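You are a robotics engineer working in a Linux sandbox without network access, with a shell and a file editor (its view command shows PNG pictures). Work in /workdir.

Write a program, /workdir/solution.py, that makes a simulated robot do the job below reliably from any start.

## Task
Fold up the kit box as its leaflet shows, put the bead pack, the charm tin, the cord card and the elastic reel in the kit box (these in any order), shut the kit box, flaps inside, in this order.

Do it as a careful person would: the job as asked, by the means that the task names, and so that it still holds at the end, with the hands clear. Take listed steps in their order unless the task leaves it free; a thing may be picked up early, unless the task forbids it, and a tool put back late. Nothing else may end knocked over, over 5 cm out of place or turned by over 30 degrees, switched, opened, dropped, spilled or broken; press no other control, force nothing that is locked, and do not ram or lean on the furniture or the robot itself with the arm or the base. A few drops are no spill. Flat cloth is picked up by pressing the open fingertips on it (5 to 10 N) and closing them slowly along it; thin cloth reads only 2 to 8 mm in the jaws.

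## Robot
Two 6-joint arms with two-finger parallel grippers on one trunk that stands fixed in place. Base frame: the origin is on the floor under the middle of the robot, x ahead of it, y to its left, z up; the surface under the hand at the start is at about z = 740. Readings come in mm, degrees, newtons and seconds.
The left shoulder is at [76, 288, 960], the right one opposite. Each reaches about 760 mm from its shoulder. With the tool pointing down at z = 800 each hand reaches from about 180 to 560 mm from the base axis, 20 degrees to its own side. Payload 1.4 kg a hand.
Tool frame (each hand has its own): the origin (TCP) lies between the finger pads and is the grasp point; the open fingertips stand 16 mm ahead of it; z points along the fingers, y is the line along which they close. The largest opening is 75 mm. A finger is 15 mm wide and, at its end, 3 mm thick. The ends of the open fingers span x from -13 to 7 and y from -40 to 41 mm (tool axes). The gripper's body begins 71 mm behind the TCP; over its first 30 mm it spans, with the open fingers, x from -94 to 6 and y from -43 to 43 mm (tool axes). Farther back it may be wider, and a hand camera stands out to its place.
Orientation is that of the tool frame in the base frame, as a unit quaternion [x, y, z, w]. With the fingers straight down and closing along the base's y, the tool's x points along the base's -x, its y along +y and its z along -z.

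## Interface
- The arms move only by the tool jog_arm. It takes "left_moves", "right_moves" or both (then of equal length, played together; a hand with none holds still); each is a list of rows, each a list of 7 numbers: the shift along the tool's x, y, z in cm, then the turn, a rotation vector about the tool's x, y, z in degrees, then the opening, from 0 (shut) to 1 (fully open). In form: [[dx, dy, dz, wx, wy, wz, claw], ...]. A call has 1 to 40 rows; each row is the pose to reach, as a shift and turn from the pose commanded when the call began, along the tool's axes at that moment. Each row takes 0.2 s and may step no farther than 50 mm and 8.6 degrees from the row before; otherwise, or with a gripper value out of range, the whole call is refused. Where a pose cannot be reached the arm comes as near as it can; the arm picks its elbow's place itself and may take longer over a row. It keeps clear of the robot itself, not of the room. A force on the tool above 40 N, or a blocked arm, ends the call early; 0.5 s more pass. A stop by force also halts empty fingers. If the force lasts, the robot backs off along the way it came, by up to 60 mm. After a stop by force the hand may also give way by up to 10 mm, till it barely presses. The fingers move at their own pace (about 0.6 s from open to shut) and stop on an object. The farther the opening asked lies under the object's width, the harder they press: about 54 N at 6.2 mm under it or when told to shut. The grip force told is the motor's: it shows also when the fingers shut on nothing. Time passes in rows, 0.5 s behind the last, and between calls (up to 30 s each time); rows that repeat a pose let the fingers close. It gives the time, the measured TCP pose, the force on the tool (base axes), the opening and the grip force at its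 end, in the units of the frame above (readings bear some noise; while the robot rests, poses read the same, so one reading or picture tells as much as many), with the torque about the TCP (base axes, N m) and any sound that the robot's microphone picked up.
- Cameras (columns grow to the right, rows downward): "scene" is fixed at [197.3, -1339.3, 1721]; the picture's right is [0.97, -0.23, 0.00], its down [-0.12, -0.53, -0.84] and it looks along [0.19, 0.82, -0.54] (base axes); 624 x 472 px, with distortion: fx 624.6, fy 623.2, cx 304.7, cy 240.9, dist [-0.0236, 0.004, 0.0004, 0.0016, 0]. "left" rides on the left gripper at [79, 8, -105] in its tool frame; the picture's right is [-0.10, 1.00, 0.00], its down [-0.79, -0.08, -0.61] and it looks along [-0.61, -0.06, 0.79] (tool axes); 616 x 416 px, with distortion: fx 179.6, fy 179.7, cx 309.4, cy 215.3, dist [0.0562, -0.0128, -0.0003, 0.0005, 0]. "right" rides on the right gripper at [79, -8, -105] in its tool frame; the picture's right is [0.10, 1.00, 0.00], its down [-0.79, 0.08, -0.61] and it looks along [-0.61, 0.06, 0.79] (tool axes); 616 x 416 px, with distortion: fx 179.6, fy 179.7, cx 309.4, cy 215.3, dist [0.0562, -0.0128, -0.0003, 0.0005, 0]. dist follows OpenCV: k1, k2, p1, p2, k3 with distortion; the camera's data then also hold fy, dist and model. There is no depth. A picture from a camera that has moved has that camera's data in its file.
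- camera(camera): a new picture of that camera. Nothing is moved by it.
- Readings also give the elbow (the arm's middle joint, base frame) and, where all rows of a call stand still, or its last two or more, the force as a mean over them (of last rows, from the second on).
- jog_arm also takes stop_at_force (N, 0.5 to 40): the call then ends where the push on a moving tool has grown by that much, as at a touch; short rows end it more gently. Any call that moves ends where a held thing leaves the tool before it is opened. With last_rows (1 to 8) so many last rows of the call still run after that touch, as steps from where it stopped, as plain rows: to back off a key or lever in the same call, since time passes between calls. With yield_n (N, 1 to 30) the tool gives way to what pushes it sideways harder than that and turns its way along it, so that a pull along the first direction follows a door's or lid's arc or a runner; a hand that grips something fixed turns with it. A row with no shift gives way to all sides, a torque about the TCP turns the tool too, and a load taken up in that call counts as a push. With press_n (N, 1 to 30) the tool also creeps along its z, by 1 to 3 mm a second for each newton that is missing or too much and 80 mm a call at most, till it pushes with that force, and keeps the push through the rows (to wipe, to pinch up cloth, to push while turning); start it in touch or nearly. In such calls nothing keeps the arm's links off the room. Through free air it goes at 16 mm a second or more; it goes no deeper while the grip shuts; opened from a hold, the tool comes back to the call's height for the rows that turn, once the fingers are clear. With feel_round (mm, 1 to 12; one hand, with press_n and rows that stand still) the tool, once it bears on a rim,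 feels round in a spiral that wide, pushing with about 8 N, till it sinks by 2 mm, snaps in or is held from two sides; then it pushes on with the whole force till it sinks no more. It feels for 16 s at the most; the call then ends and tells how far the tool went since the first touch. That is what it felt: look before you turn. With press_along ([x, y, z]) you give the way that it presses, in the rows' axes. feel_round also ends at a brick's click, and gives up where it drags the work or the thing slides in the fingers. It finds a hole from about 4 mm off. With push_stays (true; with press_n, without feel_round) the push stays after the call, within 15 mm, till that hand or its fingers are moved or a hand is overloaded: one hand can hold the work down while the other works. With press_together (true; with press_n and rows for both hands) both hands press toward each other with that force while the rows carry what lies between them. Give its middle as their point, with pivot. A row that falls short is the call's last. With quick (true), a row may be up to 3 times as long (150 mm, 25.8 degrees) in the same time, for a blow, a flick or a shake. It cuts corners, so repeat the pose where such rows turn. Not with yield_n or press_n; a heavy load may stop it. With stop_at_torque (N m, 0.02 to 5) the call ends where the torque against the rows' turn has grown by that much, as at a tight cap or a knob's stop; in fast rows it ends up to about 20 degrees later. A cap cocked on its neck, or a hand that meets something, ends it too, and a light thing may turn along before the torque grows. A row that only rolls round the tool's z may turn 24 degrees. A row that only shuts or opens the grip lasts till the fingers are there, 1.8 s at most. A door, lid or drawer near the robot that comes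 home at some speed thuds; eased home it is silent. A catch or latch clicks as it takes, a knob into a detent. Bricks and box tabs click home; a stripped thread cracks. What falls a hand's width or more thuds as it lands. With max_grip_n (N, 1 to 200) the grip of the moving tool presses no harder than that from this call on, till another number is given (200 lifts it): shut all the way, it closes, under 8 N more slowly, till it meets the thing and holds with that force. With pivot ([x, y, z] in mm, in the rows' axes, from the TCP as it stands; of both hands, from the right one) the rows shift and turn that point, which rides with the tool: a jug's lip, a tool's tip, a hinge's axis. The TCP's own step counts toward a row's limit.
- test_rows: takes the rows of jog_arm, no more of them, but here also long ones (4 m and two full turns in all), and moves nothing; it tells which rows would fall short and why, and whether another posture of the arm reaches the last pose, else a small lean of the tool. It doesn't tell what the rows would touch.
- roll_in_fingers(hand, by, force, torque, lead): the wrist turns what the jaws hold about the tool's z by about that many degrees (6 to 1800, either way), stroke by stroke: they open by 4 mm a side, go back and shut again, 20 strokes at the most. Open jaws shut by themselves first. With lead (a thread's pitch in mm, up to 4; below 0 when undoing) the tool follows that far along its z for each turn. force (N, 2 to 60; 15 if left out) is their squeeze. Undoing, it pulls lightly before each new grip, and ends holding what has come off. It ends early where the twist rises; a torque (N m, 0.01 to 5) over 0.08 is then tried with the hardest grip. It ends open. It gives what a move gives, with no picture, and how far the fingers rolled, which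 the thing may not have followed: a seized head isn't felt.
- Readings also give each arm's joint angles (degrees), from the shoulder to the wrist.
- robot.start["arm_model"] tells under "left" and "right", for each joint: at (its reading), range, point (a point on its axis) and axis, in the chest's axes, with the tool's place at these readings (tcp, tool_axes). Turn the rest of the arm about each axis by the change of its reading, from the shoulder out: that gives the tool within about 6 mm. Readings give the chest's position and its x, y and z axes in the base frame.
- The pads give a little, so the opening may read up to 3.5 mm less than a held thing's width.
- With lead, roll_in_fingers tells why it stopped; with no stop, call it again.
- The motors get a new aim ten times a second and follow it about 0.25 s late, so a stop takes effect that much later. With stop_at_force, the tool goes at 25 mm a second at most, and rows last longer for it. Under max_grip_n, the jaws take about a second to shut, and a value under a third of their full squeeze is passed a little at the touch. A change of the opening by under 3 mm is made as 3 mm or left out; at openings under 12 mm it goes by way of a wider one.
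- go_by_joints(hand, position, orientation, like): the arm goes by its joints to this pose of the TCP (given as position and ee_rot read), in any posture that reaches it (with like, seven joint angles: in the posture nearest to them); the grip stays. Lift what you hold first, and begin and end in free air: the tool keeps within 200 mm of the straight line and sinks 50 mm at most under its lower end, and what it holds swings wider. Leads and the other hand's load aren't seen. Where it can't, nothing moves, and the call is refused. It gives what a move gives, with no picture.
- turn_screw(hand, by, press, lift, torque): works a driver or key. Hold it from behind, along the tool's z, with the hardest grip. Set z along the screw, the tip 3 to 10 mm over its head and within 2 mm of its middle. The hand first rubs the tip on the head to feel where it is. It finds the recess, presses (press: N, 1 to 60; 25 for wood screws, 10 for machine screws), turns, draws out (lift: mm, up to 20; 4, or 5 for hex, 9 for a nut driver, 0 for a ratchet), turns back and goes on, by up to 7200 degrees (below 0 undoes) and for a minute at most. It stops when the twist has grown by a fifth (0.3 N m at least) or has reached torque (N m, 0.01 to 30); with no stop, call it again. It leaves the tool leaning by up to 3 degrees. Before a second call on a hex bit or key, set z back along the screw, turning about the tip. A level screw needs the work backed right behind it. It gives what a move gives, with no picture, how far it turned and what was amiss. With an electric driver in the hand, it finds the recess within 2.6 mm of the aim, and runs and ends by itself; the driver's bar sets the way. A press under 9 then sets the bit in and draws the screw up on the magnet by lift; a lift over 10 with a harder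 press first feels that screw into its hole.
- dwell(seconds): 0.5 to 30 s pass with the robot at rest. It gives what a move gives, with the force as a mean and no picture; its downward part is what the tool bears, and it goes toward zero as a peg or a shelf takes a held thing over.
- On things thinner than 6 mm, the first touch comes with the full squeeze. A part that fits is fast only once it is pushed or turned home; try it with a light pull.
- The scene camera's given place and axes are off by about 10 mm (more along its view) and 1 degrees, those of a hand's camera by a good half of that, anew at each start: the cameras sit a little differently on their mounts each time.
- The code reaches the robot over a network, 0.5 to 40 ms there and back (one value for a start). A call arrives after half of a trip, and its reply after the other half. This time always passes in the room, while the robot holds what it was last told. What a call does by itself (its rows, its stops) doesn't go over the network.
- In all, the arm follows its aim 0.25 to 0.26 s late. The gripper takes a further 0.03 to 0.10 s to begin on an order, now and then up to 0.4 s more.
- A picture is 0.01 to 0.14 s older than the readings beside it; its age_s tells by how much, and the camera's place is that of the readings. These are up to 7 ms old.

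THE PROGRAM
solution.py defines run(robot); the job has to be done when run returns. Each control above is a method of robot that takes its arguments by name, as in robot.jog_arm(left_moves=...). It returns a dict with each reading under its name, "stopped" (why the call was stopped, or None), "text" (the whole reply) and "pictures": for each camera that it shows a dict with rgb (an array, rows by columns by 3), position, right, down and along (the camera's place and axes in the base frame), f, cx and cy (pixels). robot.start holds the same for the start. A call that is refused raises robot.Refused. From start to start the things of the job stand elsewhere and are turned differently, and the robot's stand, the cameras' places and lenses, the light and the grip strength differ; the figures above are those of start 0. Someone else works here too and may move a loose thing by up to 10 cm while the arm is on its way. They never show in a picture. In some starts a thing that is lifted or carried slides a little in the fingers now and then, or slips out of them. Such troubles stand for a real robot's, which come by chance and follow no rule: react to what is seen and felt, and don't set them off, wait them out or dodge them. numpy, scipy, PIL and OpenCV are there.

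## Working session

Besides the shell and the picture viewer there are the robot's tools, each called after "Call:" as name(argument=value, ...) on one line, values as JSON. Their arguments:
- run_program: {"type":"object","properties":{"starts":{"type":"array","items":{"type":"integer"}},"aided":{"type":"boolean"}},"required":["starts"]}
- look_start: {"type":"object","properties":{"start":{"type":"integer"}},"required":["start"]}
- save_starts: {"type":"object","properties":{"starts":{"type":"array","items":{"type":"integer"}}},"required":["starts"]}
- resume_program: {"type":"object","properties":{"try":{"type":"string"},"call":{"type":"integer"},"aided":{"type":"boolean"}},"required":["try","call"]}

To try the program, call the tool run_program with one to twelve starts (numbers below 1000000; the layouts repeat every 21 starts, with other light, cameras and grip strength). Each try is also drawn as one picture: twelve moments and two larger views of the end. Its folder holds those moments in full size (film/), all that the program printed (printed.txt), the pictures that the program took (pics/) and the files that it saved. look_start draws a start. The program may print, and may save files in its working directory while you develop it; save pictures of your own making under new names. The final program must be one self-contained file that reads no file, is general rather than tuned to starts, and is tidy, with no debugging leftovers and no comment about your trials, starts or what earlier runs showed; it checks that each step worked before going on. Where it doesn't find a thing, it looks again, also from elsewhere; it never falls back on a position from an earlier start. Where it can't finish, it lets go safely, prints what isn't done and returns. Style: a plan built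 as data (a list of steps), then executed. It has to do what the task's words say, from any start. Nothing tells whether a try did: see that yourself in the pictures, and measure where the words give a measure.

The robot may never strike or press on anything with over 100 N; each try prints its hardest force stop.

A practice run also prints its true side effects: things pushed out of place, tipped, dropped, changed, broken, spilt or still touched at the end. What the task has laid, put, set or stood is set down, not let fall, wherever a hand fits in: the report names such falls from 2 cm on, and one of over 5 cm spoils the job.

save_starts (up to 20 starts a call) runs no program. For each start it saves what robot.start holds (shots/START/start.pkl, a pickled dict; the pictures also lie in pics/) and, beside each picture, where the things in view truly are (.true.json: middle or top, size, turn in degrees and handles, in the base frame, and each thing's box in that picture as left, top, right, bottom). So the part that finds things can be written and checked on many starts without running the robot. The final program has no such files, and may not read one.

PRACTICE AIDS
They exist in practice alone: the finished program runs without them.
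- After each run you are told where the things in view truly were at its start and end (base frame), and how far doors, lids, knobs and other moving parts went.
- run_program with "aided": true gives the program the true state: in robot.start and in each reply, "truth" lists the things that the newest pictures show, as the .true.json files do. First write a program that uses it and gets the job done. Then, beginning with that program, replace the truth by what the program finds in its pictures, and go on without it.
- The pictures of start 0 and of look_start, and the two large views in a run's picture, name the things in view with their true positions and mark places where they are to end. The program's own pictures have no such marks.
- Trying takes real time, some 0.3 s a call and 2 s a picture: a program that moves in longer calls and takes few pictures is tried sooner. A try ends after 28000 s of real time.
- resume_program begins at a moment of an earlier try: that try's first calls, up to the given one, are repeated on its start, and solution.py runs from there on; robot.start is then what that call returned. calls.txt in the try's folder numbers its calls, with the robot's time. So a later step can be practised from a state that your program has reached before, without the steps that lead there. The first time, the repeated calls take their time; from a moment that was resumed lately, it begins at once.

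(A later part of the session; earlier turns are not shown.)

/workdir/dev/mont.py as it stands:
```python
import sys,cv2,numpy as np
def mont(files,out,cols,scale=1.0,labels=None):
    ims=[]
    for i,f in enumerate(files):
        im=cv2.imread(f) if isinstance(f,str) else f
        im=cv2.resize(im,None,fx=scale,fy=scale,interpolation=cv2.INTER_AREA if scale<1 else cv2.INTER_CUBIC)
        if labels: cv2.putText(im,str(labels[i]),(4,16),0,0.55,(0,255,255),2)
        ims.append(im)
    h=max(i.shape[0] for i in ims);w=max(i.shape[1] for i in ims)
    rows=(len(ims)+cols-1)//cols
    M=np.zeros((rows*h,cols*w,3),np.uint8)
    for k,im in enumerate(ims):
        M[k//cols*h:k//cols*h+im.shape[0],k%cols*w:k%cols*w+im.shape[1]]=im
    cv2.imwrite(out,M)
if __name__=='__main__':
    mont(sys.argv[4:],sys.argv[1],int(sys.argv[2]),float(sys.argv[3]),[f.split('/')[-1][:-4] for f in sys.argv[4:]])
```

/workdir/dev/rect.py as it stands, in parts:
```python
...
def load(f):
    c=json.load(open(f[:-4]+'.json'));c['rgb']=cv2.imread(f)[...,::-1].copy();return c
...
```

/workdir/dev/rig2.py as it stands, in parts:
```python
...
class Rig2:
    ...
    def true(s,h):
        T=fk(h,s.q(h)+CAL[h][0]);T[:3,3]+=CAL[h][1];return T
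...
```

```bash
cd /workdir/dev; for f in e13 e16 e20 e21 e22 e23 e24 e27 e28 e29 e30; do echo "#### $f"; cat $f.py; done; cat flat.py rect.py ba.py last.sh
```

```text
#### e13
def run(robot):
    g=Rig3(robot)
    g.go(right=hand([150,-30,120],lean(20,0),X),left=hand([-20,0,60],lean(10,230),X),claw=dict(right=0,left=1))
    P=lambda x,y,z,a=0:hand([x,y,z],lean(0,0),Rz(a)@X)
    g.go(left=P(-20,0,10));g.go(left=P(-20,0,2),F=dict(left=[0,0,-12]),mm=5)
    g.go(left=P(-44,-40,2,8),F=dict(left=[-4,-7,-12]),mm=5,hold=2)
    g.go(left=P(-44,-40,2,8),F=dict(left=[0,0,-3]));g.up('left',50);g.show('up','left');g.rebox()
    h,s,N='left',-1,8
    def Lh(r,z,phi): 
        T=hand([s*r,0,z],lean(phi,0),X);T[:3,3]+=T[:3,1]*np.sign(T[0,1])*s*2;return T
    g.go(left=[Lh(155,50,0),Lh(150,8,0)],claw=dict(left=0));g.hold('right',45,0,20)
    g.go(**{h:Lh(148,0,0)},F={h:[0,0,-3]},mm=5)
    g.go(**{h:Lh(140,0,0)},F={h:[-3*s,0,-3]},mm=3)
    g.go(**{h:Lh(140,0,0)},F={h:[-N*s,0,-3]},mm=3)
    for a in(10,20,30):
        c,n=np.cos(np.radians(a)),np.sin(np.radians(a));p=min(a/5,4)
        g.go(**{h:Lh(96.5+43*c,43*n,a*.9)},F={h:[-s*(N*c+p*n),0,p*c-N*n]},mm=4,deg=5);g.show(f'up{a}',h)
    g.go(**{h:[Lh(152,20,20),Lh(152,4,-35)]})
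    R=frame(lean(35,180),X)
    g.go(left=hand([-131,0,2],R[:,2],X),mm=6)
    g.arc('left',[-96.5,0,1],[-1,0,0],[0,0,1],R,31,10,143,3,7,step=25,tag='L')
    g.up('left',70);g.mark('left up')
    g.up('right',80)
    g.go(right=[hand([165,0,80],lean(35,0),X),hand([160,0,8],lean(35,0),X)])
    def pinch(a,z=25,roll=10):
        M=pose(np.eye(3),[-96.5,0,1])@pose(Ry(-a),[0,0,0]);return M@hand([0,0,z],[0,0,-1],X)
    g.go(left=pinch(10,70),claw=dict(left=.5));g.go(left=pinch(10,18));g.go(left=pinch(10,18),claw=dict(left=0),hold=4);g.show('pinched','left')
    for a in(20,30,40):
        g.go(left=pinch(a,18));g.show(f'tilt{a}','left')
    g.pic('right')
    g.go(right=hand([125,0,3],lean(35,0),X),mm=10);g.show('under','right')
    g.go(left=pinch(15,18));g.show('down','left','right')
    g.go(left=pinch(15,18),claw=dict(left=.5),hold=2);g.go(left=pinch(15,80));g.show('off','right');g.rebox()
    g.hold('left',-35,0,20,l=30);g.show('held','right')
    g.arc('right',[96.5,0,1],[1,0,0],[0,0,1],frame(lean(35,0),X),31,10,143,3,7,step=25,tag='R')
    g.wait(5);g.show('waited')
    g.up('right',70);g.mark('right up');g.pic('left','right')
#### e16
def about(p,R): return pose(np.eye(3),p)@pose(R,[0,0,0])@pose(np.eye(3),-np.array(p))
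def run(robot):
    g=Rig3(robot)
    R=frame(lean(35,180),X)
    g.arc('left',[-96.5,0,1],[-1,0,0],[0,0,1],R,31,140,150,12,12,step=20,tag='L');g.wait(10);g.show('waited')
    g.up('left',70);g.mark('left up')
    g.up('right',50)
    g.hold('right',112,0,15,l=40)
    def pinch(a,z=22):
        p=(about([96.5,0,1],Ry(a))@[-96.5,0,1,1])[:3]
        return pose(Ry(-12+a*.5),p)@hand([0,10,z],[0,0,-1],X)
    g.go(left=pinch(0,70),claw=dict(left=.5));g.go(left=pinch(0));g.go(left=pinch(0),claw=dict(left=0),hold=4);g.show('pinched','left')
    for a in(15,30,40):
        g.go(left=pinch(a));g.show(f'tilt{a}','left')
    g.pic('right')
    g.go(left=[pinch(a) for a in(30,20,14)]);g.show('down','left','right')
    g.up('right',40);g.go(left=pinch(0));g.show('down','left')
    g.go(left=pinch(0),claw=dict(left=.5),hold=2);g.go(left=pinch(0,80));g.show('off','right')
    g.hold('left',-30,0,20,l=30);g.show('held','right');g.rebox()
    R=frame(lean(35,0),X)
    g.go(right=[hand([160,0,40],R[:,2],X),hand([155,0,4],R[:,2],X)]);g.go(right=hand([131,0,2],R[:,2],X),mm=6)
    g.arc('right',[96.5,0,1],[1,0,0],[0,0,1],R,31,10,143,3,7,step=25,tag='R')
    g.arc('right',[96.5,0,1],[1,0,0],[0,0,1],R,31,140,160,17,17,step=20,tag='R')
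    g.up('right',70);g.mark('right up');g.pic('left','right')
#### e20
def run(robot):
    g=Rig3(robot)
    g.up('left',70);g.go(right=hand([160,-30,120],lean(30,0),X))
    drag(g,'left',(415,60,-70),at=(-10,0))
    drag(g,'left',(410,60,-90),at=(-10,0))
    g.hold('left',-50,-10,14,l=25)
    for h,o,s in[('right','left',1),('left','right',-1)]:
        if s<0: g.hold(o,50,-10,14,l=25)
        g.pic(o);g.rebox()
        front_ear(g,h,s);back_ear(g,h,s)
        g.up(o,80)
    g.wait(10);g.pic('left','right');g.mark('end')
#### e21
def run(robot):
    g=Rig3(robot);g.pic('left');g.rebox()
    g.go(right=side_grip(1,0,108,75),left=side_grip(-1,15,103,75),claw=dict(left=.6,right=.6))
    g.go(right=side_grip(1,0,108,22),left=side_grip(-1,15,103,20))
    g.go(right=side_grip(1,0,95,22),left=side_grip(-1,15,96,20),claw=dict(left=.1,right=.1),hold=3);g.show('straight','left','right')
    g.go(left=side_grip(-1),claw=dict(left=0),hold=3)
    g.go(right=side_grip(1,0,95,22),claw=dict(right=.25),hold=2);g.go(right=[side_grip(1,0,95,90),hand([230,-60,140],lean(20,0),X)]);g.show('released','left')
    T=side_grip(-1);carry(g,'left',T,(420,105,-10));g.pic('left');g.show('carried','left')
    K=inv(pose(Rz(g.box['yaw']),[*g.box['centre'][:2],740]))@g.B;g.rebox();T=K@T
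    H=lambda p,l,gap=0:hand(p,lean(l,270),XF,y=gap/2+1.5)
    g.go(left=about([0,260,0],Rx(-4.5))@T,right=H([35,-185,60],55),claw=dict(right=0));g.go(right=H([35,-170,7],55));g.pic('right');g.show('lifted','left','right')
    g.go(right=H([35,-145,6],55),mm=8);g.go(left=T,F=dict(left=[0,0,-10]),mm=5,hold=2);g.show('lowered','left','right');g.mark('under')
    for a in(25,38,50,65,80,92):
        p,n=front_path(a,0)
        if a<50: p=np.array([35,-64-91*cs(a)[0],1.5+91*cs(a)[1]])+[0,13,-18]
        g.go(right=H(p,np.interp(a,[50,90],[55,35])),F=dict(right=2.5*n),mm=7);g.show(f'wall{a}','right')
    g.pic('left','right');g.mark('wall up')
    for phi in(20,40,60,80,100,120,140,160,175):
        p,n=front_path(90,phi);l=np.interp(phi,[0,45,90,135],[35,30,15,0]);gap=min(phi*1.2,(p[1]-1.5+67.5)/cs(l)[0]+max(0,90-phi)*.5)
        g.go(right=H(p,l,gap),F=dict(right=5*n*(1 if phi<110 else np.array([1,.3,1]))),claw=dict(right=gap/75),mm=4,hold=1);g.show(f'roll{phi}','right')
        if phi in(80,140): g.pic('left')
    g.go(right=hand([35,-59.5,20],[0,0,-1],XF),claw=dict(right=0),hold=5);g.show('squeezed','right');g.pic('left','right');g.mark('squeezed')
    g.go(right=hand([35,-59.5,20],[0,0,-1],XF),claw=dict(right=.5),hold=5);g.show('opened','right');g.pic('left','right')
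#### e22
def run(robot):
    g=Rig3(robot);g.pic('left');g.watch=['front wall','wall top','inner wall','right side']
    g.rebox();T=inv(g.B)@g.aim['left'];carry(g,'left',T,(405,90,-10));g.pic('left');g.rebox();G=inv(g.B)@g.true('left');T=inv(g.B)@g.aim['left']
    H=lambda p,l,gap=0:hand(p,lean(l,270),XF,y=gap/2+1.5)
    g.go(left=about([0,260,0],Rx(-5.5))@T,right=H([10,-175,60],50),claw=dict(right=0));g.go(right=H([10,-168,9],50));g.show('lifted','left','right')
    g.go(right=H([10,-140,8],50),mm=8);g.go(left=T,right=H([10,-140,8],50),F=dict(left=[0,-2,-6],right=[0,2,2]),mm=5,hold=2);g.show('lowered','left','right')
    follow(g,'left',G)
    s=trace(g,'right',front_path,12,90,13,2.5,6,'left',G,tag='wall');g.mark('wall up')
    s=trace(g,'right',front_path,s,250,14,4,10,'left',G,tag='roll');g.pic('left');g.mark('rolled')
    R=Ry(-15)@frame([0,0,-1],XF);Q=hand([10,-60,15],R[:,2],R[:,0],xo=4)
    g.go(right=Q,claw=dict(right=0),hold=5);g.show('squeezed','right');g.pic('left','right');g.mark('squeezed')
    g.go(right=Q,claw=dict(right=.5),hold=5);g.show('opened','right');g.pic('left','right')
#### e23
def run(robot):
    g=Rig3(robot)
    R=Ry(-15)@frame([0,0,-1],XF);Q=lambda gap,z:hand([10,-66+gap/2,z],R[:,2],R[:,0],xo=4)
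    for gap,z,f in((20,24,8),(15,21,8),(12,20,10),(12,17,14)):
        g.go(right=Q(gap,z),F=dict(right=[0,0,-f]),claw=dict(right=gap/75),hold=2,mm=4);g.show(f'sq{gap}','right');print(g.r['right_grasp_force'])
    for N,z,f in((8,15,18),(15,12,25),(30,10,30)):
        g.go(right=Q(9,z),F=dict(right=[0,0,-f]),claw=dict(right=0),hold=6,mm=4,opt=dict(max_grip_n=N));g.show(f'N{N}','right');print(g.r['right_grasp_force'])
    g.pic('left')
    g.go(right=Q(9,20),claw=dict(right=.5),hold=5);g.show('opened','right');g.pic('left','right')
#### e24
def run(robot):
    g=Rig3(robot);g.rebox()
    T=inv(g.B)@g.true('left');g.go(left=T,claw=dict(left=.3),hold=3,opt=dict(max_grip_n=200));g.up('left',90);g.go(left=hand([-60,150,130],lean(20,90),XF));g.pic('left');g.show('free','right')
    g.up('right',70)
    R=Ry(-15)@frame(lean(10,270),XF);Q=lambda z:hand([10,-60.5,z],R[:,2],R[:,0],xo=4)
    g.go(right=Q(65),claw=dict(right=0),hold=2);g.go(right=Q(49),mm=5)
    for f in(3,7,14,22,30):
        g.go(right=Q(47),F=dict(right=[0,0,-f]),hold=3);g.show(f'press{f}','right')
    g.up('right',80);g.pic('right','left');g.show('off');g.wait(20);g.show('later')
#### e27
def run(robot):
    g=Rig3(robot);g.rebox()
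    R=Ry(-12)@frame([0,0,-1],XF);G=lambda z:hand([0,-60.5,z],R[:,2],R[:,0])
    g.go(right=G(70),claw=dict(right=.5));g.go(right=G(20));g.go(right=G(20),claw=dict(right=0),hold=3);g.show('held','right')
    ang={k:90 for k in PANELS if 'side' in k or 'ear' in k or k in('front wall','wall top','inner wall')}
    p=(g.B@[0,-60,0,1])[:2];H=Held(g,G(20),[*p,-10,0,0],ang);H.park()
    fold_flat(H,'left lid wing',[445,-30,6,50,20],(1,11),(-1,46))
    fold_flat(H,'right lid wing',[455,15,35,40,-15],(1,8),(1,4))
    fold_flat(H,'flap',[360,0,-20,34,20],(-1,126),(-1,130),[360,0,-20,12,20],[390,30,-19,39,35])
    H.put([400,20,-10,0,0]);g.pic('left');g.mark('lid folded')
#### e28
def run(robot):
    g=Rig3(robot)
    R=Ry(-12)@frame([0,0,-1],XF);G=lambda z:hand([0,-60.5,z],R[:,2],R[:,0])
    ang={k:90 for k in PANELS if 'side' in k or 'ear' in k or 'wing' in k or k in('front wall','wall top','inner wall')}
    H=Held(g,G(20),[455,15,35,40,-15],ang);name='flap';top=135
    F=lambda a,r=19,back=0:fold_tool(name,a,-1,126,r,back=back);N=lambda a,r=32,back=0,out=0:fold_tool(name,(180+a)/2,-1,130,r*cs((180-a)/2)[0]-out,True,back)
    g.claw['left']=.8;H.put([360,0,-20,34,20]);H.jump(F(15,55,30));H.fix();H.go([F(15,45),F(15)],tag='over',mm=12);H.go(F(15),gap=0,hold=3,tag='pinched',skip=[name])
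    H.go([F(a) for a in np.linspace(15,top,9)[1:]],[360,0,-20,12,20],hold=8,mm=10,tag='folded',skip=[name]);H.go([F(a) for a in np.linspace(top,top-62,5)[1:]],tag='back',skip=[name]);a=H.ang[name]=top-64
    H.go(F(a),gap=22,hold=1);H.go(F(a,35,35),tag='off',mm=15);H.park();H.put([390,30,-19,39,35]);g.claw['left']=1;H.jump(N(a,back=55,out=10));H.fix();H.go([N(a,out=10),N(a)],tag='astride',mm=12)
    for b in(95,120,145,165,180): H.ang[name]=b;H.go(N(b),gap=72*cs((180-b)/2)[1]+3*(b<180),hold=1,tag=f'squeeze{b}',skip=[name,'lid'])
    H.go(N(180),gap=0,hold=3,skip=[name,'lid']);L=lambda b,T:placed('lid',{'back wall':b})@T
    H.go([L(b,N(180)) for b in(15,30,45,60)],[400,20,-10,0,0],tag='back60',skip=PANELS,mm=15)
    H.go([L(b,N(180)) for b in(75,90)],tag='back90',skip=PANELS,hold=10,mm=15);H.go([L(b,N(180)) for b in(75,60,48)],tag='back48',skip=PANELS,mm=15)
    H.go(L(48,N(180)),gap=40,hold=2,skip=PANELS);H.go(L(48,N(180,out=55)),tag='free',skip=PANELS,mm=12);H.park()
    g.go(right=inv(g.B)@place(400,20,-10,0,0,0)@G(20),F=dict(right=[0,0,-5]));g.pic('left');g.mark('lid folded')
#### e29
def run(robot):
    g=Rig3(robot);G0=g.aim['right'].copy();g.pic('left');g.rebox();G=inv(g.B)@g.aim['right']
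    def P(b,l,ln,off=0,y=203):
        p=(placed('lid',{'back wall':b,'lid':l})@[0,y,-off,1])[:3];return hand(p,lean(ln,90),X,xo=7)
    def rep(t):
        g.pic('left') if not DRY else 0;print(t,'tip',g.tip('left'),'F',g.force('left'),' '.join(a for a in g.angs().split() if a.split('=')[0] in('bw','l','lf','rlw','llw','rs','ls','rbe','lbe')),(inv(g.B)@[*g.box['centre'],1])[:3],g.box['yaw'],g.box['tilt'])
    g.go(left=P(16,27,56,14,250),claw=dict(left=.7));g.go(left=P(16,27,58,10),mm=12);rep('behind')
    for b,l,ln in((40,25,50),(65,22,42),(88,20,35)):
        g.go(left=P(b,l,ln),mm=10,F=dict(left=[0,-1.5,0]));rep(f'push {b} {l}')
    g.go(right=G,claw=dict(right=.4),hold=2);g.go(right=[hand([0,-75,62],lean(20,270),XF)],mm=12);g.go(right=hand([0,-120,100],lean(40,270),XF),claw=dict(right=0));rep('let go');g.pic('right');g.mark('free')
    for l in(35,48,58,66,72,78,84,90):
        g.go(left=P(90 if l<55 else 87,l+3*(l>55),35),mm=6,F=dict(left=[0,-1.5*cs(l)[0],-2*cs(l)[1]]));rep(f'lid {l}')
    g.pic('right')
    for f in(5,10,16):
        g.go(left=P(90,90,35),F=dict(left=[0,0,-f]),hold=3);rep(f'press {f}')
    g.up('left',110);rep('off');g.wait(10);rep('later');g.pic('right')
#### e30
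def run(robot):
    g=Rig3(robot);G0=g.aim['right'].copy();g.pic('left');g.rebox();G=inv(g.B)@g.aim['right']
    def P(b,l,ln,off=0,y=200):
        p=(placed('lid',{'back wall':b,'lid':l})@[0,y,-off,1])[:3];return hand(p,lean(ln,90),X,xo=7)
    def rep(t):
        g.pic('left') if not DRY else 0;print(t,'tip',g.tip('left'),'R',g.tip('right'),' '.join(a for a in g.angs().split() if a.split('=')[0] in('bw','l','lf','rlw','llw')),(inv(g.B)@[*g.box['centre'],1])[:3],g.box['yaw'],g.box['tilt'])
    g.go(right=inv(g.B)@g.true('right'),claw=dict(right=.4),hold=2);g.up('right',75);g.pic('left');g.rebox()
    Q=lambda z:hand([0,-62,z],lean(42,270),XF,y=1.5)
    g.go(right=Q(70),claw=dict(right=0),hold=2);g.go(right=Q(50),mm=6);g.go(right=Q(46),F=dict(right=[0,0,-10]),hold=2);rep('holder')
    g.go(left=P(16,27,56,14,250),claw=dict(left=.7));g.go(left=P(16,27,58,10),mm=12);rep('behind')
    for b,l,ln in((30,42,52),(45,55,45),(60,62,38),(75,62,35),(86,60,35),(90,66,35),(90,73,35),(90,80,35),(90,90,35)):
        a=b+l-90;g.go(left=P(b,l,ln),right=Q(46),mm=8,F=dict(left=[0,-1.5*cs(a)[0]-.7,-2*cs(a)[1]],right=[0,2,-10]));rep(f'push {b} {l}')
        if l==66: g.pic('right');g.mark('entering')
    g.pic('right')
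    for f in(5,10,16):
        g.go(left=P(90,90,35),F=dict(left=[0,-2,-f]),hold=3);rep(f'press {f}')
    g.up('right',90);g.up('left',110);rep('off');g.wait(10);rep('later');g.pic('right')
import sys,json;sys.path.insert(0,'dev')
from lib1 import *
from rect import load,camT,proj,rect
from scipy.optimize import least_squares
from scipy.ndimage import map_coordinates as mc
HALF=[[(0,260),(78,260),(88,225)],[(93,218),(125,206),(125,153),(112,130),(100,116)],[(99,110),(130,110),(138,95),(138,62)],[(139.5,60),(139.5,-60)],[(138,-62),(138,-99),(130,-116),(99,-116)],[(93,-117),(93,-155),(73,-155)],[(68,-158.5),(38,-158.5)],[(34,-155),(0,-155)]]
def samples(H,step=3):
    P=[];N=[];I=[];k=0
    for L in H:
        for a,b in zip(L,L[1:]):
            a=np.array(a,float);b=np.array(b,float);l=np.linalg.norm(b-a);d=(b-a)/l
            for t in np.arange(2.5,l-2,step):
                for s in(1,-1):
                    p=a+d*t;P.append([s*p[0],p[1],2]);N.append([-s*d[1],d[0],0]);I.append(k)
            k+=1
    return np.array(P),np.array(N),np.array(I)
def feat(rgb):
    f=cv2.GaussianBlur(rgb.astype('f4'),(0,0),0.7);return f
def find(c,T,P,N,R):
    f=c.setdefault('ff',feat(c['rgb']));uv=proj(c,T,P);tn=np.cross(N,[0,0,1]);t=proj(c,T,P+tn*.5)-uv;t/=np.linalg.norm(t,axis=1)[:,None];n=np.column_stack([t[:,1],-t[:,0]]);n*=np.sign(((proj(c,T,P+N*.5)-uv)*n).sum(1))[:,None]
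    s=np.arange(-R-3,R+3.01,.5);Q=uv[:,None]+n[:,None]*s[None,:,None]
    v=np.stack([mc(f[...,k],[Q[...,1],Q[...,0]],order=1,cval=np.nan) for k in range(3)],-1)
    rg=v[...,0]-v[...,1];ch=rg/(v.sum(-1)+20)
    g=v[:,4:-8,0]*0+ (v[:,5:-7,0]-v[:,7:-5,0])
    ok=(ch[:,:-12]>0.04)&(ch[:,12:]<-0.03)
    g=np.where(ok,np.nan_to_num(g),0);k=g.argmax(1);i=np.arange(len(k));good=(g[i,k]>8)&(k>0)&(k<g.shape[1]-1)&(((P-T[:3,3])@T[:3,2])>20)&(np.abs(((P-T[:3,3])@T[:3,:2])/((P-T[:3,3])@T[:3,2:3])).max(1)<1.9)
    k=np.clip(k,1,g.shape[1]-2);a,b,d=g[i,k-1],g[i,k],g[i,k+1];off=s[6:-6][k]+.5*np.clip(.5*(a-d)/(a-2*b+d-1e-9),-1,1)
    return uv+n*off[:,None],n,good
def fit(c,T,H=HALF,Rs=(25,15,8,4,3)):
    P,N,I=samples(H)
    for R in Rs:
        q,n,g=find(c,T,P,N,R)
        mk=lambda x:pose(Rot.from_rotvec(x[3:]/200).as_matrix()@T[:3,:3],T[:3,3]+x[:3])
        r=least_squares(lambda x:np.r_[((proj(c,mk(x),P[g])-q[g])*n[g]).sum(1),x*.01],np.zeros(6),loss='cauchy',f_scale=R/6);T=mk(r.x)
    return T,r.fun[:-6],g
if __name__=='__main__':
    L=pickle.load(open('runs/004_start19/cal.pkl','rb'));B=pose(Rz(-93),[462,67,740]);acc=0;W=0;out=[]
    for e in L:
        c=e['pic'];T0=inv(B)@camT(c);T,res,g=fit(c,T0);D=inv(T0)@T
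        print(e['h'],g.sum(),'%.2f'%np.median(abs(res)),(B@T)[:3,3]-camT(c)[:3,3],rotvec((B@T)[:3,:3]@camT(c)[:3,:3].T),ik(e['h'],read(e['r'],e['h']))-ik(e['h'],e['cmd']))
        e['T']=B@T;c.pop('ff')
        im=rect(c,T,3).astype('f4');X,Y=np.meshgrid(np.arange(-160,160,1/3),np.arange(280,-180,-1/3));Xc=(np.stack([X,Y,0*X],-1)-T[:3,3])@T[:3,:3]
        w=((im.max(-1)>75)&(np.abs(Xc[...,:2]/Xc[...,2:]).max(-1)<1.8)&(Xc[...,2]>0)).astype('u1');w=cv2.morphologyEx(w,cv2.MORPH_CLOSE,np.ones((17,17)));w=cv2.erode(w,np.ones((9,9)))/np.maximum(Xc[...,2],20)**6
        acc=acc+im*w[...,None];W=W+w
    pickle.dump(L,open('dev/cal19.pkl','wb'))
    im=(acc/(W[...,None]+1e-30)).astype('u1')[...,::-1].copy()
    for Lq in HALF:
        for s in(1,-1): cv2.polylines(im,[np.array([[(s*x+160)*3*16,(280-y)*3*16] for x,y in Lq],int)],False,(255,0,0),1,16,4)
    cv2.imwrite('v/a.png',im)
import sys,json;sys.path.insert(0,'dev')
from lib0 import *
from scipy.optimize import least_squares
def load(f):
    c=json.load(open(f[:-4]+'.json'));c['rgb']=cv2.imread(f)[...,::-1].copy();return c
def camT(c): return pose(np.column_stack([c['right'],c['down'],c['along']]),c['position'])
def proj(c,T,P):
    X=(P-T[:3,3])@T[:3,:3];x=X[...,0]/X[...,2];y=X[...,1]/X[...,2];k1,k2,p1,p2,k3=c['dist'];r=x*x+y*y;d=1+k1*r+k2*r*r+k3*r**3
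    return np.stack([c['f']*(x*d+2*p1*x*y+p2*(r+2*x*x))+c['cx'],c['fy']*(y*d+p1*(r+2*y*y)+2*p2*x*y)+c['cy']],-1)
def rect(c,T,s=3,z=2):
    X,Y=np.meshgrid(np.arange(-160,160,1/s),np.arange(280,-180,-1/s));uv=proj(c,T,np.stack([X,Y,0*X+z],-1)).astype('f4')
    return cv2.remap(c['rgb'],uv[...,0],uv[...,1],cv2.INTER_CUBIC)
if __name__=='__main__':
    B=pose(rv([0,0,1],-111),[410,123,740]);out=[]
    for f in ['runs/003_start2/pics/000_scene.png','runs/003_start2/pics/002_left.png']:
        c=load(f);im=rect(c,inv(B)@camT(c),2.5)
        out.append(im[...,::-1])
    cv2.imwrite('v/a.png',np.hstack(out))
import sys;sys.path.insert(0,'dev')
from flat import *
L=pickle.load(open('dev/cal19.pkl','rb'));B=pose(Rz(-93),[462,67,740])
del L[7]
H=[[(0,260),(74,260),(88,225)],[(93,218),(125,206),(125,153),(112,130),(100,116)],[(99,114),(128,114),(138,95),(138,62)],[(139.5,60),(139.5,-60)],[(138,-62),(138,-99),(130,-116),(99,-116)],[(93,-117),(91,-155),(73,-155)],[(68,-158.5),(38,-158.5)],[(34,-155),(0,-155)]]
CRE=[((-85,64),(85,64)),((-85,-64),(85,-64)),((-85,107),(85,107)),((-80,225),(80,225)),((96.5,-55),(96.5,55)),((-96.5,-55),(-96.5,55)),((92,120),(92,210)),((-92,120),(-92,210)),((102,61),(135,61)),((-102,61),(-135,61)),((102,-61),(135,-61)),((-102,-61),(-135,-61)),((-85,-107),(85,-107)),((-85,-114),(85,-114))]
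X,Y=np.meshgrid(np.arange(-160,160,1/3),np.arange(280,-180,-1/3))
for it in range(6):
    D={}
    for e in L:
        c=e['pic'];T,res,g=fit(c,inv(B)@e['T'],H,(5,3));e['T']=B@T
        P,N,I=samples(H);q,n,g=find(c,T,P,N,5);uv=proj(c,T,P);sc=((proj(c,T,P+N)-uv)*n).sum(1);d=((q-uv)*n).sum(1)/sc
        facing=((T[:3,3]-P)*N).sum(1)/np.abs(T[2,3])
        for i in np.where(g&(sc>0.7))[0]: D.setdefault(I[i],[]).append((abs(P[i,0]),P[i,1],d[i],sc[i],facing[i]))
    k=0;H2=[]
    for Lq in H:
        lines=[]
        for a,b in zip(Lq,Lq[1:]):
            a=np.array(a,float);b=np.array(b,float);d=unit(b-a);n=np.array([-d[1],d[0]]);A=np.array(D.get(k,[(*a,0,1,0),(*b,0,1,0)]));t=(A[:,:2]-a)@d;l=np.linalg.norm(b-a)
            straight=abs(d).min()<1e-6
            r=least_squares(lambda x:np.r_[(x[0]+x[1]*(t/l-.5)*(not straight)-A[:,2])*A[:,3],x[1]*.3],[0,0],loss='cauchy',f_scale=.5).x
            if it==5: print(k,len(A),np.round(r,2).tolist(),'facing',np.median(A[A[:,4]>.3,2]).round(2),'away',np.median(A[A[:,4]<-.3,2]).round(2))
            lines.append((a+n*(r[0]-r[1]/2),b+n*(r[0]+r[1]/2)) if not straight else (a+n*r[0],b+n*r[0]));k+=1
        V=[lines[0][0]]
        for (a,b),(c_,d) in zip(lines,lines[1:]):
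            t=np.linalg.solve(np.column_stack([b-a,c_-d]),c_-a);V.append(a+t[0]*(b-a))
        V.append(lines[-1][1]);H2.append([tuple(v) for v in V])
    H=H2
print([np.round(h,1).tolist() for h in H])
acc=0;W=0
for e in L:
    c=e['pic'];T=inv(B)@e['T'];c.pop('ff');im=rect(c,T,3).astype('f4');Xc=(np.stack([X,Y,0*X],-1)-T[:3,3])@T[:3,:3]
    w=((im.max(-1)>75)&(np.abs(Xc[...,:2]/Xc[...,2:]).max(-1)<1.8)&(Xc[...,2]>0)).astype('u1');w=cv2.morphologyEx(w,cv2.MORPH_CLOSE,np.ones((17,17)));w=cv2.erode(w,np.ones((9,9)))/np.maximum(Xc[...,2],20)**3
    acc=acc+im*w[...,None];W=W+w
im=acc/(W[...,None]+1e-30);G=im[...,0]
from scipy.ndimage import gaussian_filter1d as gf
for a,b in CRE:
    a=np.array(a,float);b=np.array(b,float);n=np.abs(unit(b-a)[::-1]);s=np.arange(-3.5,3.5,.1);Q=(a+np.linspace(0,1,60)[:,None]*(b-a))[:,None]+s[None,:,None]*n
    v=gf(mc(G,[(280-Q[...,1])*3,(Q[...,0]+160)*3],order=1).mean(0),4);print(a,'%.1f'%s[v.argmin()],end='; ')
pickle.dump(L,open('dev/cal19b.pkl','wb'))
im=im.astype('u1')[...,::-1].copy();cv2.imwrite('dev/template.png',im)
# kinematic error models
for h in BASE:
    E=[e for e in L if e['h']==h]
    def model(x,e,lv):
        q=ik(h,read(e['r'],h));T0,P,A=chain(h,q);M=inv(read(e['r'],h))@camT(e['pic']);qq=q+x[:6]
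        if lv>=1:
            com=[(P[1]+P[2])/2,(P[2]+P[3])/2,P[4]+T0[:3,2]*40];ms=[1.2,1.0,1.3]
            tau=np.array([sum(np.cross(c-P[j],[0,0,-m*9.8e-3])@A[j] for k,(c,m) in enumerate(zip(com,ms)) if k+1>=min(j,3)) for j in range(6)]);qq=qq+x[15:21]*tau
        if lv>=2: qq=qq+x[21:27]*(ik(h,e['cmd'])-q)
        if lv>=3: qq=qq+x[27:33]*(q-[30,45,80,30,90,40])/50
        T=fk(h,qq)@M@pose(Rot.from_rotvec(np.radians(x[6:9])).as_matrix(),x[9:12]);return pose(Rz(x[12]),[0,0,0])@T+np.pad(np.array([[x[13]],[x[14]]]),((0,2),(3,0)))
    for lv in range(4):
        def res(x):
            o=[]
            for e in E:
                T=model(x,e,lv);tip=inv(camT(e['pic']))@read(e['r'],h)@[0,0,16,1];o+=[*((T-e['T'])@tip)[:3],*rotvec(T[:3,:3]@e['T'][:3,:3].T)*2]
            return np.r_[o,x[:12]*.1,x[12:15],x[15:]*.2]
        r=least_squares(res,np.zeros(33));o=r.fun[:len(E)*6].reshape(-1,6);print('\n',h,lv,'rms',np.round(np.sqrt((o**2).mean(0))/[1,1,1,2,2,2],2).tolist(),r.x)
#!/bin/bash
# montage of the pictures of the newest run: last.sh cols scale [first [count]]
d=$(ls -d /workdir/runs/* | tail -1); python3 /workdir/dev/mont.py /workdir/v/a.png ${1:-3} ${2:-0.8} $(ls $d/pics/*.png | tail -n +$((1+${3:-0})) | head -${4:-12})
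```

View /workdir/start0/pics/000_scene.png

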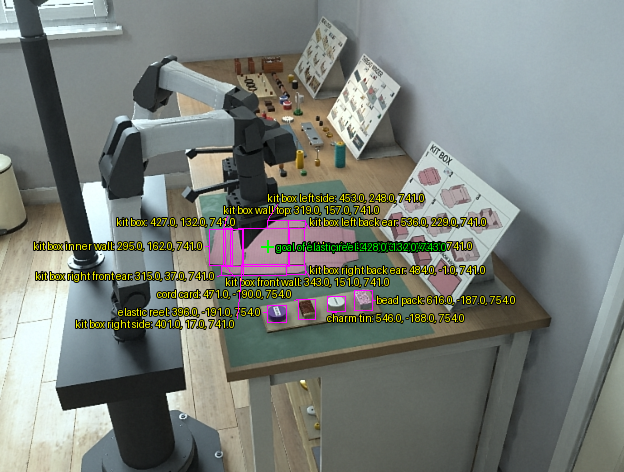

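```bash
cd /workdir; cat runs/033*/printed.txt | cut -c1-220; cat runs/034*/printed.txt | cut -c1-220; ls runs/033*/pics runs/033*/film; tail -5 runs/032*/calls.txt; cat shots/19/pics/*scene*.true.json | head -c 5000
```

```text
behind tip [ -2.5 186.3  62.8] F [ 0.6  0.1 -0.2] rs=89 ls=90 rbe=90 bw=16 lbe=88 llw=92 rlw=90 l=27 lf=104 [0. 0. 1.] -9.0 0
push 40 25 tip [ -1.7 140.4 108.2] F [-1.2 -0.1  1.3] rs=89 ls=90 rbe=90 bw=28 lbe=88 llw=92 rlw=90 l=41 lf=104 [0. 0. 1.] -9.0 0
push 65 22 tip [ -0.8  92.6 130.3] F [ 0.4 -1.3 -0.3] rs=89 ls=90 rbe=90 bw=39 lbe=88 llw=92 rlw=90 l=56 lf=104 [0. 0. 1.] -9.0 0
push 88 20 tip [ -0.5  41.4 132.3] F [-0.1 -0.7  0.5] rs=89 ls=90 rbe=90 bw=49 lbe=88 llw=92 rlw=90 l=70 lf=104 [0. 0. 1.] -9.0 0
let go tip [ -1.5  39.8 132.5] F [-0.2  0.2  1.2] rs=89 ls=90 rbe=90 bw=26 lbe=88 llw=92 rlw=90 l=42 lf=103 [ -13.7 -124.7    5. ] 6.0 3
== free t424 | iw=100 wt=79 fw=89 rfe=90 lfe=90 rs=89 ls=90 rbe=90 bw=26 lbe=88 llw=92 rlw=90 l=42 lf=103 | [ -13.7 -124.7    5. ] 6.0 3
lid 35 tip [ -4.5  14.5 113.1] F [ 0.2 -0.   0.2] rs=89 ls=90 rbe=90 bw=26 lbe=88 llw=92 rlw=90 l=43 lf=103 [ -13.5 -125.7   10. ] 7.0 8
lid 48 tip [-5.4 -1.3 97.5] F [-0.   0.6  0.8] rs=89 ls=90 rbe=90 bw=26 lbe=88 llw=92 rlw=90 l=41 lf=103 [ -14.3 -126.8   16. ] 7.0 13
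lid 58 tip [-6.  -6.5 82.4] F [ 0.3 -0.   0.7] rs=89 ls=90 rbe=90 bw=26 lbe=88 llw=92 rlw=90 l=39 lf=103 [ -14.2 -127.8   18. ] 7.0 15
lid 66 tip [ -6.4 -12.1  70.2] F [ 1.3 -0.9 -0.2] rs=89 ls=90 rbe=90 bw=24 lbe=88 llw=92 rlw=90 l=37 lf=103 [ -14.2 -127.8   20. ] 7.0 17
lid 72 tip [ -7.1 -14.   59.1] F [ 0.5 -0.7  0.2] rs=89 ls=90 rbe=90 bw=24 lbe=88 llw=92 rlw=90 l=36 lf=103 [ -14.  -128.8   19. ] 7.0 16
lid 78 tip [ -6.8 -15.6  49.3] F [ 1.3 -1.6 -0.6] rs=89 ls=90 rbe=90 bw=24 lbe=88 llw=92 rlw=90 l=36 lf=103 [ -12.3 -133.6   15. ] 7.0 12
lid 84 tip [ -5.9 -17.5  38.5] F [-0.9  0.6  1.4] rs=89 ls=90 rbe=90 bw=24 lbe=88 llw=92 rlw=90 l=35 lf=103 [ -11.8 -136.5   11. ] 7.0 8
lid 90 tip [ -7.  -17.3  27.9] F [ 0.1 -0.3  0.6] rs=89 ls=90 rbe=90 bw=24 lbe=88 llw=92 rlw=90 l=35 lf=103 [ -11.5 -138.5    7. ] 7.0 4
press 5 tip [ -9.9 -13.9  17. ] F [-0.3 -0.5 -0.4] rs=89 ls=90 rbe=90 bw=24 lbe=88 llw=92 rlw=90 l=36 lf=103 [ -12.5 -138.7    3. ] 7.0 1
press 10 tip [-15.8  -7.9   4.4] F [-1.4  1.1 -0.8] rs=89 ls=90 rbe=90 bw=21 lbe=88 llw=92 rlw=90 l=36 lf=103 [ -12.5 -138.7    2. ] 7.0 0
press 16 tip [-16.3  -6.6   2.2] F [-1.1  0.9 -7. ] rs=89 ls=90 rbe=90 bw=21 lbe=88 llw=92 rlw=90 l=36 lf=103 [ -12.5 -138.7    1. ] 7.0 0
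off tip [-16.5  -5.5 106.4] F [-0.8  1.4  3. ] rs=89 ls=90 rbe=90 bw=21 lbe=88 llw=92 rlw=90 l=36 lf=103 [ -12.3 -139.6   17. ] 7.0 14
later tip [-16.1  -5.6 107.1] F [-0.6  1.2  2.7] rs=89 ls=90 rbe=90 bw=21 lbe=88 llw=92 rlw=90 l=36 lf=103 [ -12.3 -139.6   17. ] 7.0 14
holder tip [-61.5 329.6 238.6] R [  -9.2 -100.2    0.8] bw=15 llw=92 rlw=90 l=27 lf=104 [0. 0. 1.] -10.0 0
behind tip [ -2.8 183.5  61.4] R [  -9.4 -100.6    0.4] bw=15 llw=92 rlw=90 l=26 lf=103 [0. 0. 1.] -10.0 0
push 30 42 tip [ -0.6 130.6 106.8] R [-10.3 -99.5   0.2] bw=15 llw=92 rlw=90 l=27 lf=103 [ -0.2 -33.5  11. ] -10.0 9
push 45 55 tip [ -2.4  80.4 118.1] R [-10.3 -99.5   0.1] bw=17 llw=92 rlw=90 l=27 lf=103 [ -1.2 -33.7  28. ] -10.0 23
push 60 62 tip [ -1.   42.6 114. ] R [ -10.6 -100.5   -0.4] bw=22 llw=92 rlw=90 l=27 lf=103 [ -0.4 -32.6  41. ] -10.0 39
push 75 62 tip [ -0.1  15.2 108.9] R [ -10.7 -101.    -0.4] bw=69 llw=92 rlw=90 l=27 lf=103 [ -0.2 -33.5  36. ] -10.0 33
push 86 60 tip [-0.9  4.8 93.9] R [ -10.7 -101.4   -0.5] bw=91 llw=92 rlw=90 l=28 lf=103 [  0.2 -35.5  30. ] -10.0 27
push 90 66 tip [-0.3  7.  77.5] R [ -10.1 -104.8   -0.6] bw=91 llw=92 rlw=90 l=29 lf=103 [  1.4 -42.4  21. ] -10.0 18
== entering t431 | iw=99 wt=80 fw=90 rfe=90 lfe=90 rs=89 ls=90 rbe=110 bw=91 lbe=110 llw=92 rlw=90 l=29 lf=103 | [  1.4 -42.4  21. ] -10.0 18
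push 90 73 tip [-0.5  8.8 72. ] R [  -9.8 -105.3   -0.8] bw=92 llw=92 rlw=90 l=32 lf=103 [  1.4 -42.4  18. ] -10.0 15
push 90 80 tip [ 2.3 21.4 40.8] R [  -9.6 -108.5   -0.8] bw=92 llw=92 rlw=90 l=33 lf=103 [  0.6 -43.6   1. ] -8.0 0
push 90 90 tip [ 3.5 20.8 39.6] R [  -9.6 -108.9   -0.7] bw=92 llw=92 rlw=90 l=33 lf=103 [  0.6 -43.6   1. ] -9.0 0
press 5 tip [ 3.2 20.3 38.8] R [  -9.5 -109.2   -0.8] bw=92 llw=92 rlw=90 l=33 lf=103 [  0.6 -43.6   1. ] -9.0 0
press 10 tip [ 2.6 20.5 37.5] R [  -9.4 -109.3   -0.8] bw=92 llw=92 rlw=90 l=32 lf=103 [  0.7 -44.5   1. ] -9.0 0
press 16 tip [ 2.2 21.5 34.9] R [  -9.3 -109.5   -0.8] bw=92 llw=92 rlw=90 l=32 lf=103 [  0.7 -44.5   1. ] -9.0 0
  !! ['stops so far: 1, the hardest at 40 N', 'stopped in row 4 (left hand): the force on the tool passed its limit at 40 N (the readings are from after the stop); the commanded pose is now the measured one']
  !! ['stops so far: 1, the hardest at 40 N']
off tip [ -1.   -7.3 137.6] R [  -6.1 -123.1   85.7] bw=54 llw=92 rlw=90 l=28 lf=103 [  -6.4 -125.     5. ] -8.0 3
later tip [ -0.1  -7.2 138.6] R [  -6.2 -123.1   85.5] bw=54 llw=92 rlw=90 l=28 lf=103 [  -6.4 -125.     5. ] -8.0 3
runs/033_start19/film:
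00_350s.png
01_350s.png
02_371s.png
03_371s.png
04_392s.png
05_392s.png
06_413s.png
07_413s.png
08_436s.png
09_436s.png
10_449s.png
11_449s.png

runs/033_start19/pics:
311_left.json
311_left.png
315_left.json
315_left.png
317_left.json
317_left.png
319_left.json
319_left.png
321_left.json
321_left.png
325_left.json
325_left.png
326_right.json
326_right.png
328_left.json
328_left.png
330_left.json
330_left.png
332_left.json
332_left.png
334_left.json
334_left.png
336_left.json
336_left.png
338_left.json
338_left.png
340_left.json
340_left.png
342_left.json
342_left.png
343_right.json
343_right.png
345_left.json
345_left.png
348_left.json
348_left.png
350_left.json
350_left.png
352_left.json
352_left.png
354_left.json
354_left.png
355_right.json
355_right.png
253 404.0 s jog_arm
254 405.5 s jog_arm
255 408.0 s jog_arm
256 408.8 s jog_arm
257 408.8 s camera
{"time_s": 0.0, "things": [{"name": "kit box", "centre": [462.0, 67.0, 741.0], "size": [193.0, 128.0, 3.0], "yaw": -93.0, "tilt": 0, "foot_top_z": [740.0, 743.0], "box": [253, 269, 389, 386]}, {"name": "bead pack", "centre": [333.0, -183.0, 754.0], "size": [58.0, 30.0, 17.0], "yaw": -81.0, "tilt": 0, "foot_top_z": [746.0, 763.0], "box": [442, 226, 464, 257]}, {"name": "kit box inside", "top": [464.0, 67.0, 743.0], "size": [166.0, 91.0], "yaw": -93.0}, {"name": "charm tin", "centre": [402.0, -173.0, 754.0], "size": [43.0, 43.0, 17.0], "yaw": -81.0, "tilt": 0, "foot_top_z": [746.0, 763.0], "box": [400, 223, 426, 245]}, {"name": "cord card", "centre": [476.0, -162.0, 754.0], "size": [62.0, 32.0, 17.0], "yaw": -81.0, "tilt": 0, "foot_top_z": [746.0, 763.0], "box": [359, 212, 382, 240]}, {"name": "elastic reel", "centre": [550.0, -151.0, 754.0], "size": [46.0, 46.0, 16.0], "yaw": -81.0, "tilt": 0, "foot_top_z": [746.0, 762.0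], "box": [316, 208, 342, 230]}, {"name": "beige goods board", "centre": [442.0, -167.0, 743.0], "size": [100.0, 290.0, 6.0], "yaw": -81.0, "tilt": 0, "foot_top_z": [740.0, 746.0], "box": [302, 204, 474, 271]}, {"name": "kit box inner wall", "centre": [327.0, 74.0, 741.0], "handles": [[314.0, 75.0, 741.0]], "moves": "turns", "axis": [0.06, 1.0, 0.0], "pivot": [348.0, 73.0, 741.0], "now": 0.0, "shut_open": [90.0, 0.0], "box": [368, 308, 443, 411]}, {"name": "kit box wall top", "centre": [351.0, 73.0, 741.0], "moves": "turns", "axis": [0.06, 1.0, 0.0], "pivot": [355.0, 73.0, 741.0], "now": -0.0, "shut_open": [90.0, 0.0], "box": [364, 306, 418, 400]}, {"name": "kit box front wall", "centre": [376.0, 72.0, 741.0], "moves": "turns", "axis": [0.06, 1.0, 0.0], "pivot": [398.0, 70.0, 741.0], "now": -0.0, "shut_open": [90.0, 0.0], "box": [333, 296, 416, 400]}, {"name": "kit box right front ear", "centre": [367.0, -46.0, 741.0], "handles": [[347.0, -41.0, 741.0]], "moves": "turns", "axis": [0.06, 1.0, 0.0], "pivot": [394.0, -48.0, 741.0], "now": -0.0, "shut_open": [90.0, 0.0], "box": [388, 279, 427, 307]}, {"name": "kit box left front ear", "centre": [381.0, 190.0, 741.0], "handles": [[360.0, 182.0, 741.0]], "moves": "turns", "axis": [0.06, 1.0, 0.0], "pivot": [408.0, 189.0, 741.0], "now": -0.0, "shut_open": [90.0, 0.0], "box": [317, 386, 368, 421]}, {"name": "kit box right side", "centre": [455.0, -51.0, 741.0], "moves": "turns", "axis": [-1.0, 0.06, 0.0], "pivot": [456.0, -30.0, 741.0], "now": 0.0, "shut_open": [90.0, 0.0], "box": [319, 254, 398, 295]}, {"name": "kit box left side", "centre": [469.0, 185.0, 741.0], "moves": "turns", "axis": [1.0, -0.06, 0.0], "pivot": [468.0, 163.0, 741.0], "now": 0.0, "shut_open": [90.0, 0.0], "box": [238, 351, 331, 410]}, {"name": "kit box right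 back ear", "centre": [540.0, -56.0, 741.0], "handles": [[558.0, -53.0, 741.0]], "moves": "turns", "axis": [-0.06, -1.0, 0.0], "pivot": [516.0, -55.0, 741.0], "now": 0.0, "shut_open": [90.0, 0.0], "box": [293, 249, 330, 269]}, {"name": "kit box back wall", "centre": [548.0, 62.0, 741.0], "moves": "turns", "axis": [-0.06, -1.0, 0.0], "pivot": [526.0, 63.0, 741.0], "now": -0.0, "shut_open": [90.0, 0.0], "box": [228, 261, 316, 351]}]}
```

```bash
cd /workdir; cat dev/mont.py dev/lay.py dev/top.py; ls v; python3 - <<'E'
import pickle,glob,json,numpy as np
for s in range(20):
    f=glob.glob(f'shots/{s}/pics/*scene.true.json')
    T=json.load(open(f[0]))
    T=T if isinstance(T,list) else T.get('things',T)
    d={t['name']:t for t in T}
    b=d['kit box']
    print(s,np.round(b['centre'][:2]),b['yaw'],[(k[:4],*map(int,d[k]['centre'][:2])) for k in('bead pack','charm tin','cord card','elastic reel') if k in d])
E
```

```text
import sys,cv2,numpy as np
def mont(files,out,cols,scale=1.0,labels=None):
    ims=[]
    for i,f in enumerate(files):
        im=cv2.imread(f) if isinstance(f,str) else f
        im=cv2.resize(im,None,fx=scale,fy=scale,interpolation=cv2.INTER_AREA if scale<1 else cv2.INTER_CUBIC)
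        if labels: cv2.putText(im,str(labels[i]),(4,16),0,0.55,(0,255,255),2)
        ims.append(im)
    h=max(i.shape[0] for i in ims);w=max(i.shape[1] for i in ims)
    rows=(len(ims)+cols-1)//cols
    M=np.zeros((rows*h,cols*w,3),np.uint8)
    for k,im in enumerate(ims):
        M[k//cols*h:k//cols*h+im.shape[0],k%cols*w:k%cols*w+im.shape[1]]=im
    cv2.imwrite(out,M)
if __name__=='__main__':
    mont(sys.argv[4:],sys.argv[1],int(sys.argv[2]),float(sys.argv[3]),[f.split('/')[-1][:-4] for f in sys.argv[4:]])
import json,glob,numpy as np,cv2
img=np.full((4*300,5*330,3),255,np.uint8)
def things(s):
    d={}
    for c in('scene','left','right'):
        j=json.load(open(f'/workdir/shots/{s}/pics/000_{c}.true.json'))
        for t in (j if isinstance(j,list) else j['things']): d[t['name']]=t
    return d
for s in range(20):
    d=things(s)
    o=np.array([(s%5)*330,(s//5)*300])
    px=lambda p:(o+[165+(60-p[1])*.36,295-(p[0]-50)*.36]).astype(int)
    def poly(c,yaw,pts,col):
        a=np.radians(yaw);R=np.array([[np.cos(a),-np.sin(a)],[np.sin(a),np.cos(a)]])
        cv2.polylines(img,[np.array([px(c[:2]+R@p) for p in np.array(pts,float)])],True,col,1)
    b=d['kit box'];c=np.array(b['centre'])
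    poly(c,b['yaw'],[(-91,-157),(91,-157),(96,-116),(139,-116),(139,113),(126,150),(126,206),(87,225),(74,260),(-74,260),(-87,225),(-126,206),(-126,150),(-139,113),(-139,-116),(-96,-116)],(200,0,200))
    poly(c,b['yaw'],[(-96,-64),(96,-64),(96,64),(-96,64)],(200,0,200))
    for n,t in d.items():
        if n.startswith('kit box') or 'centre' not in t: continue
        w,h=t['size'][0]/2,t['size'][1]/2
        poly(np.array(t['centre']),t['yaw'],[(-w,-h),(w,-h),(w,h),(-w,h)],(0,100,0))
    for y in(300,-300): cv2.circle(img,tuple(px([60,y])),3,(0,0,0),-1)
    for x in(300,600): cv2.line(img,tuple(px([x,450])),tuple(px([x,-350])),(220,220,220))
    cv2.line(img,tuple(px([100,0])),tuple(px([850,0])),(220,220,220))
    cv2.putText(img,f"{s} {c[:2]} {b['yaw']}",tuple(o+[5,15]),0,.45,(0,0,0))
cv2.imwrite('/workdir/v/a.png',img)
import sys;sys.path.insert(0,'dev')
from rect import *
out=[]
for s in range(20):
    c=load(f'shots/{s}/pics/000_scene.png');T=camT(c)
    Y,X=np.meshgrid(np.arange(700,-600,-3.6),np.arange(1000,100,-3.6));uv=proj(c,T,np.stack([X,Y,0*X+740],-1)).astype('f4')
    im=cv2.remap(c['rgb'],uv[...,0],uv[...,1],cv2.INTER_LINEAR)[...,::-1].copy()
    px=lambda x,y:(int((700-y)/3.6),int((1000-x)/3.6))
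    for y in(-300,0,300): cv2.line(im,px(100,y),px(1000,y),(0,255,255),1)
    for x in(300,600): cv2.line(im,px(x,700),px(x,-600),(0,255,255),1)
    cv2.putText(im,str(s),(3,20),0,.7,(0,0,255),2);out.append(im)
cv2.imwrite('v/a.png',np.vstack([np.hstack(out[i:i+4]) for i in range(0,20,4)]))
a.png
b.png
0 [427. 132.] -103.0 [('bead', 616, -187), ('char', 546, -188), ('cord', 471, -190), ('elas', 396, -191)]
1 [422.  62.] -123.0 [('bead', 338, -139), ('char', 393, -182), ('cord', 453, -227), ('elas', 512, -273)]
2 [410. 123.] -111.0 [('bead', 255, -155), ('char', 324, -143), ('cord', 398, -129), ('elas', 472, -116)]
3 [502. 113.] 12.0 [('bead', 471, -227), ('char', 422, -178), ('cord', 368, -125), ('elas', 315, -73)]
4 [489. 150.] 45.0 [('bead', 383, -135), ('char', 453, -140), ('cord', 527, -145), ('elas', 602, -150)]
5 [463. 224.] -67.0 [('bead', 336, -169), ('char', 386, -120), ('cord', 440, -69), ('elas', 495, -17)]
6 [435. 186.] -88.0 [('bead', 442, -32), ('char', 502, -68), ('cord', 566, -107), ('elas', 630, -147)]
7 [494. 216.] -81.0 [('bead', 606, -111), ('char', 546, -74), ('cord', 482, -35), ('elas', 418, 4)]
8 [482.  84.] -111.0 [('bead', 452, -125), ('char', 521, -138), ('cord', 594, -153), ('elas', 668, -167)]
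9 [480.  -1.] -26.0 [('bead', 469, -234), ('char', 538, -244), ('cord', 613, -256), ('elas', 687, -267)]
10 [438.  17.] -75.0 [('bead', 389, -201), ('char', 459, -195), ('cord', 534, -189), ('elas', 609, -183)]
11 [425. 138.] 50.0 [('bead', 388, -148), ('char', 455, -129), ('cord', 527, -109), ('elas', 599, -88)]
12 [458. 167.] -115.0 [('bead', 364, -68), ('char', 414, -117), ('cord', 468, -169), ('elas', 522, -221)]
13 [466.  28.] 8.0 [('bead', 337, -296), ('char', 403, -271), ('cord', 472, -243), ('elas', 542, -216)]
14 [441.  53.] 6.0 [('bead', 613, -202), ('char', 543, -206), ('cord', 468, -210), ('elas', 393, -215)]
15 [427. 132.] 17.0 [('bead', 628, -192), ('char', 558, -198), ('cord', 484, -205), ('elas', 409, -211)]
16 [449. 259.] -117.0 [('bead', 537, -15), ('char', 473, -42), ('cord', 404, -72), ('elas', 335, -102)]
17 [476. 182.] -8.0 [('bead', 597, -116), ('char', 528, -106), ('cord', 454, -95), ('elas', 380, -83)]
18 [410.  82.] -77.0 [('bead', 577, -258), ('char', 511, -236), ('cord', 440, -213), ('elas', 369, -189)]
19 [462.  67.] -93.0 [('bead', 333, -183), ('char', 402, -173), ('cord', 476, -162), ('elas', 550, -151)]
```

```bash
cd /workdir; python3 dev/lay.py; cp v/a.png v/lay.png; python3 dev/mont.py v/a.png 3 0.9 runs/033*/pics/{311_left,315_left,317_left,319_left,321_left,326_right}.png
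```

```text
(no output)
```

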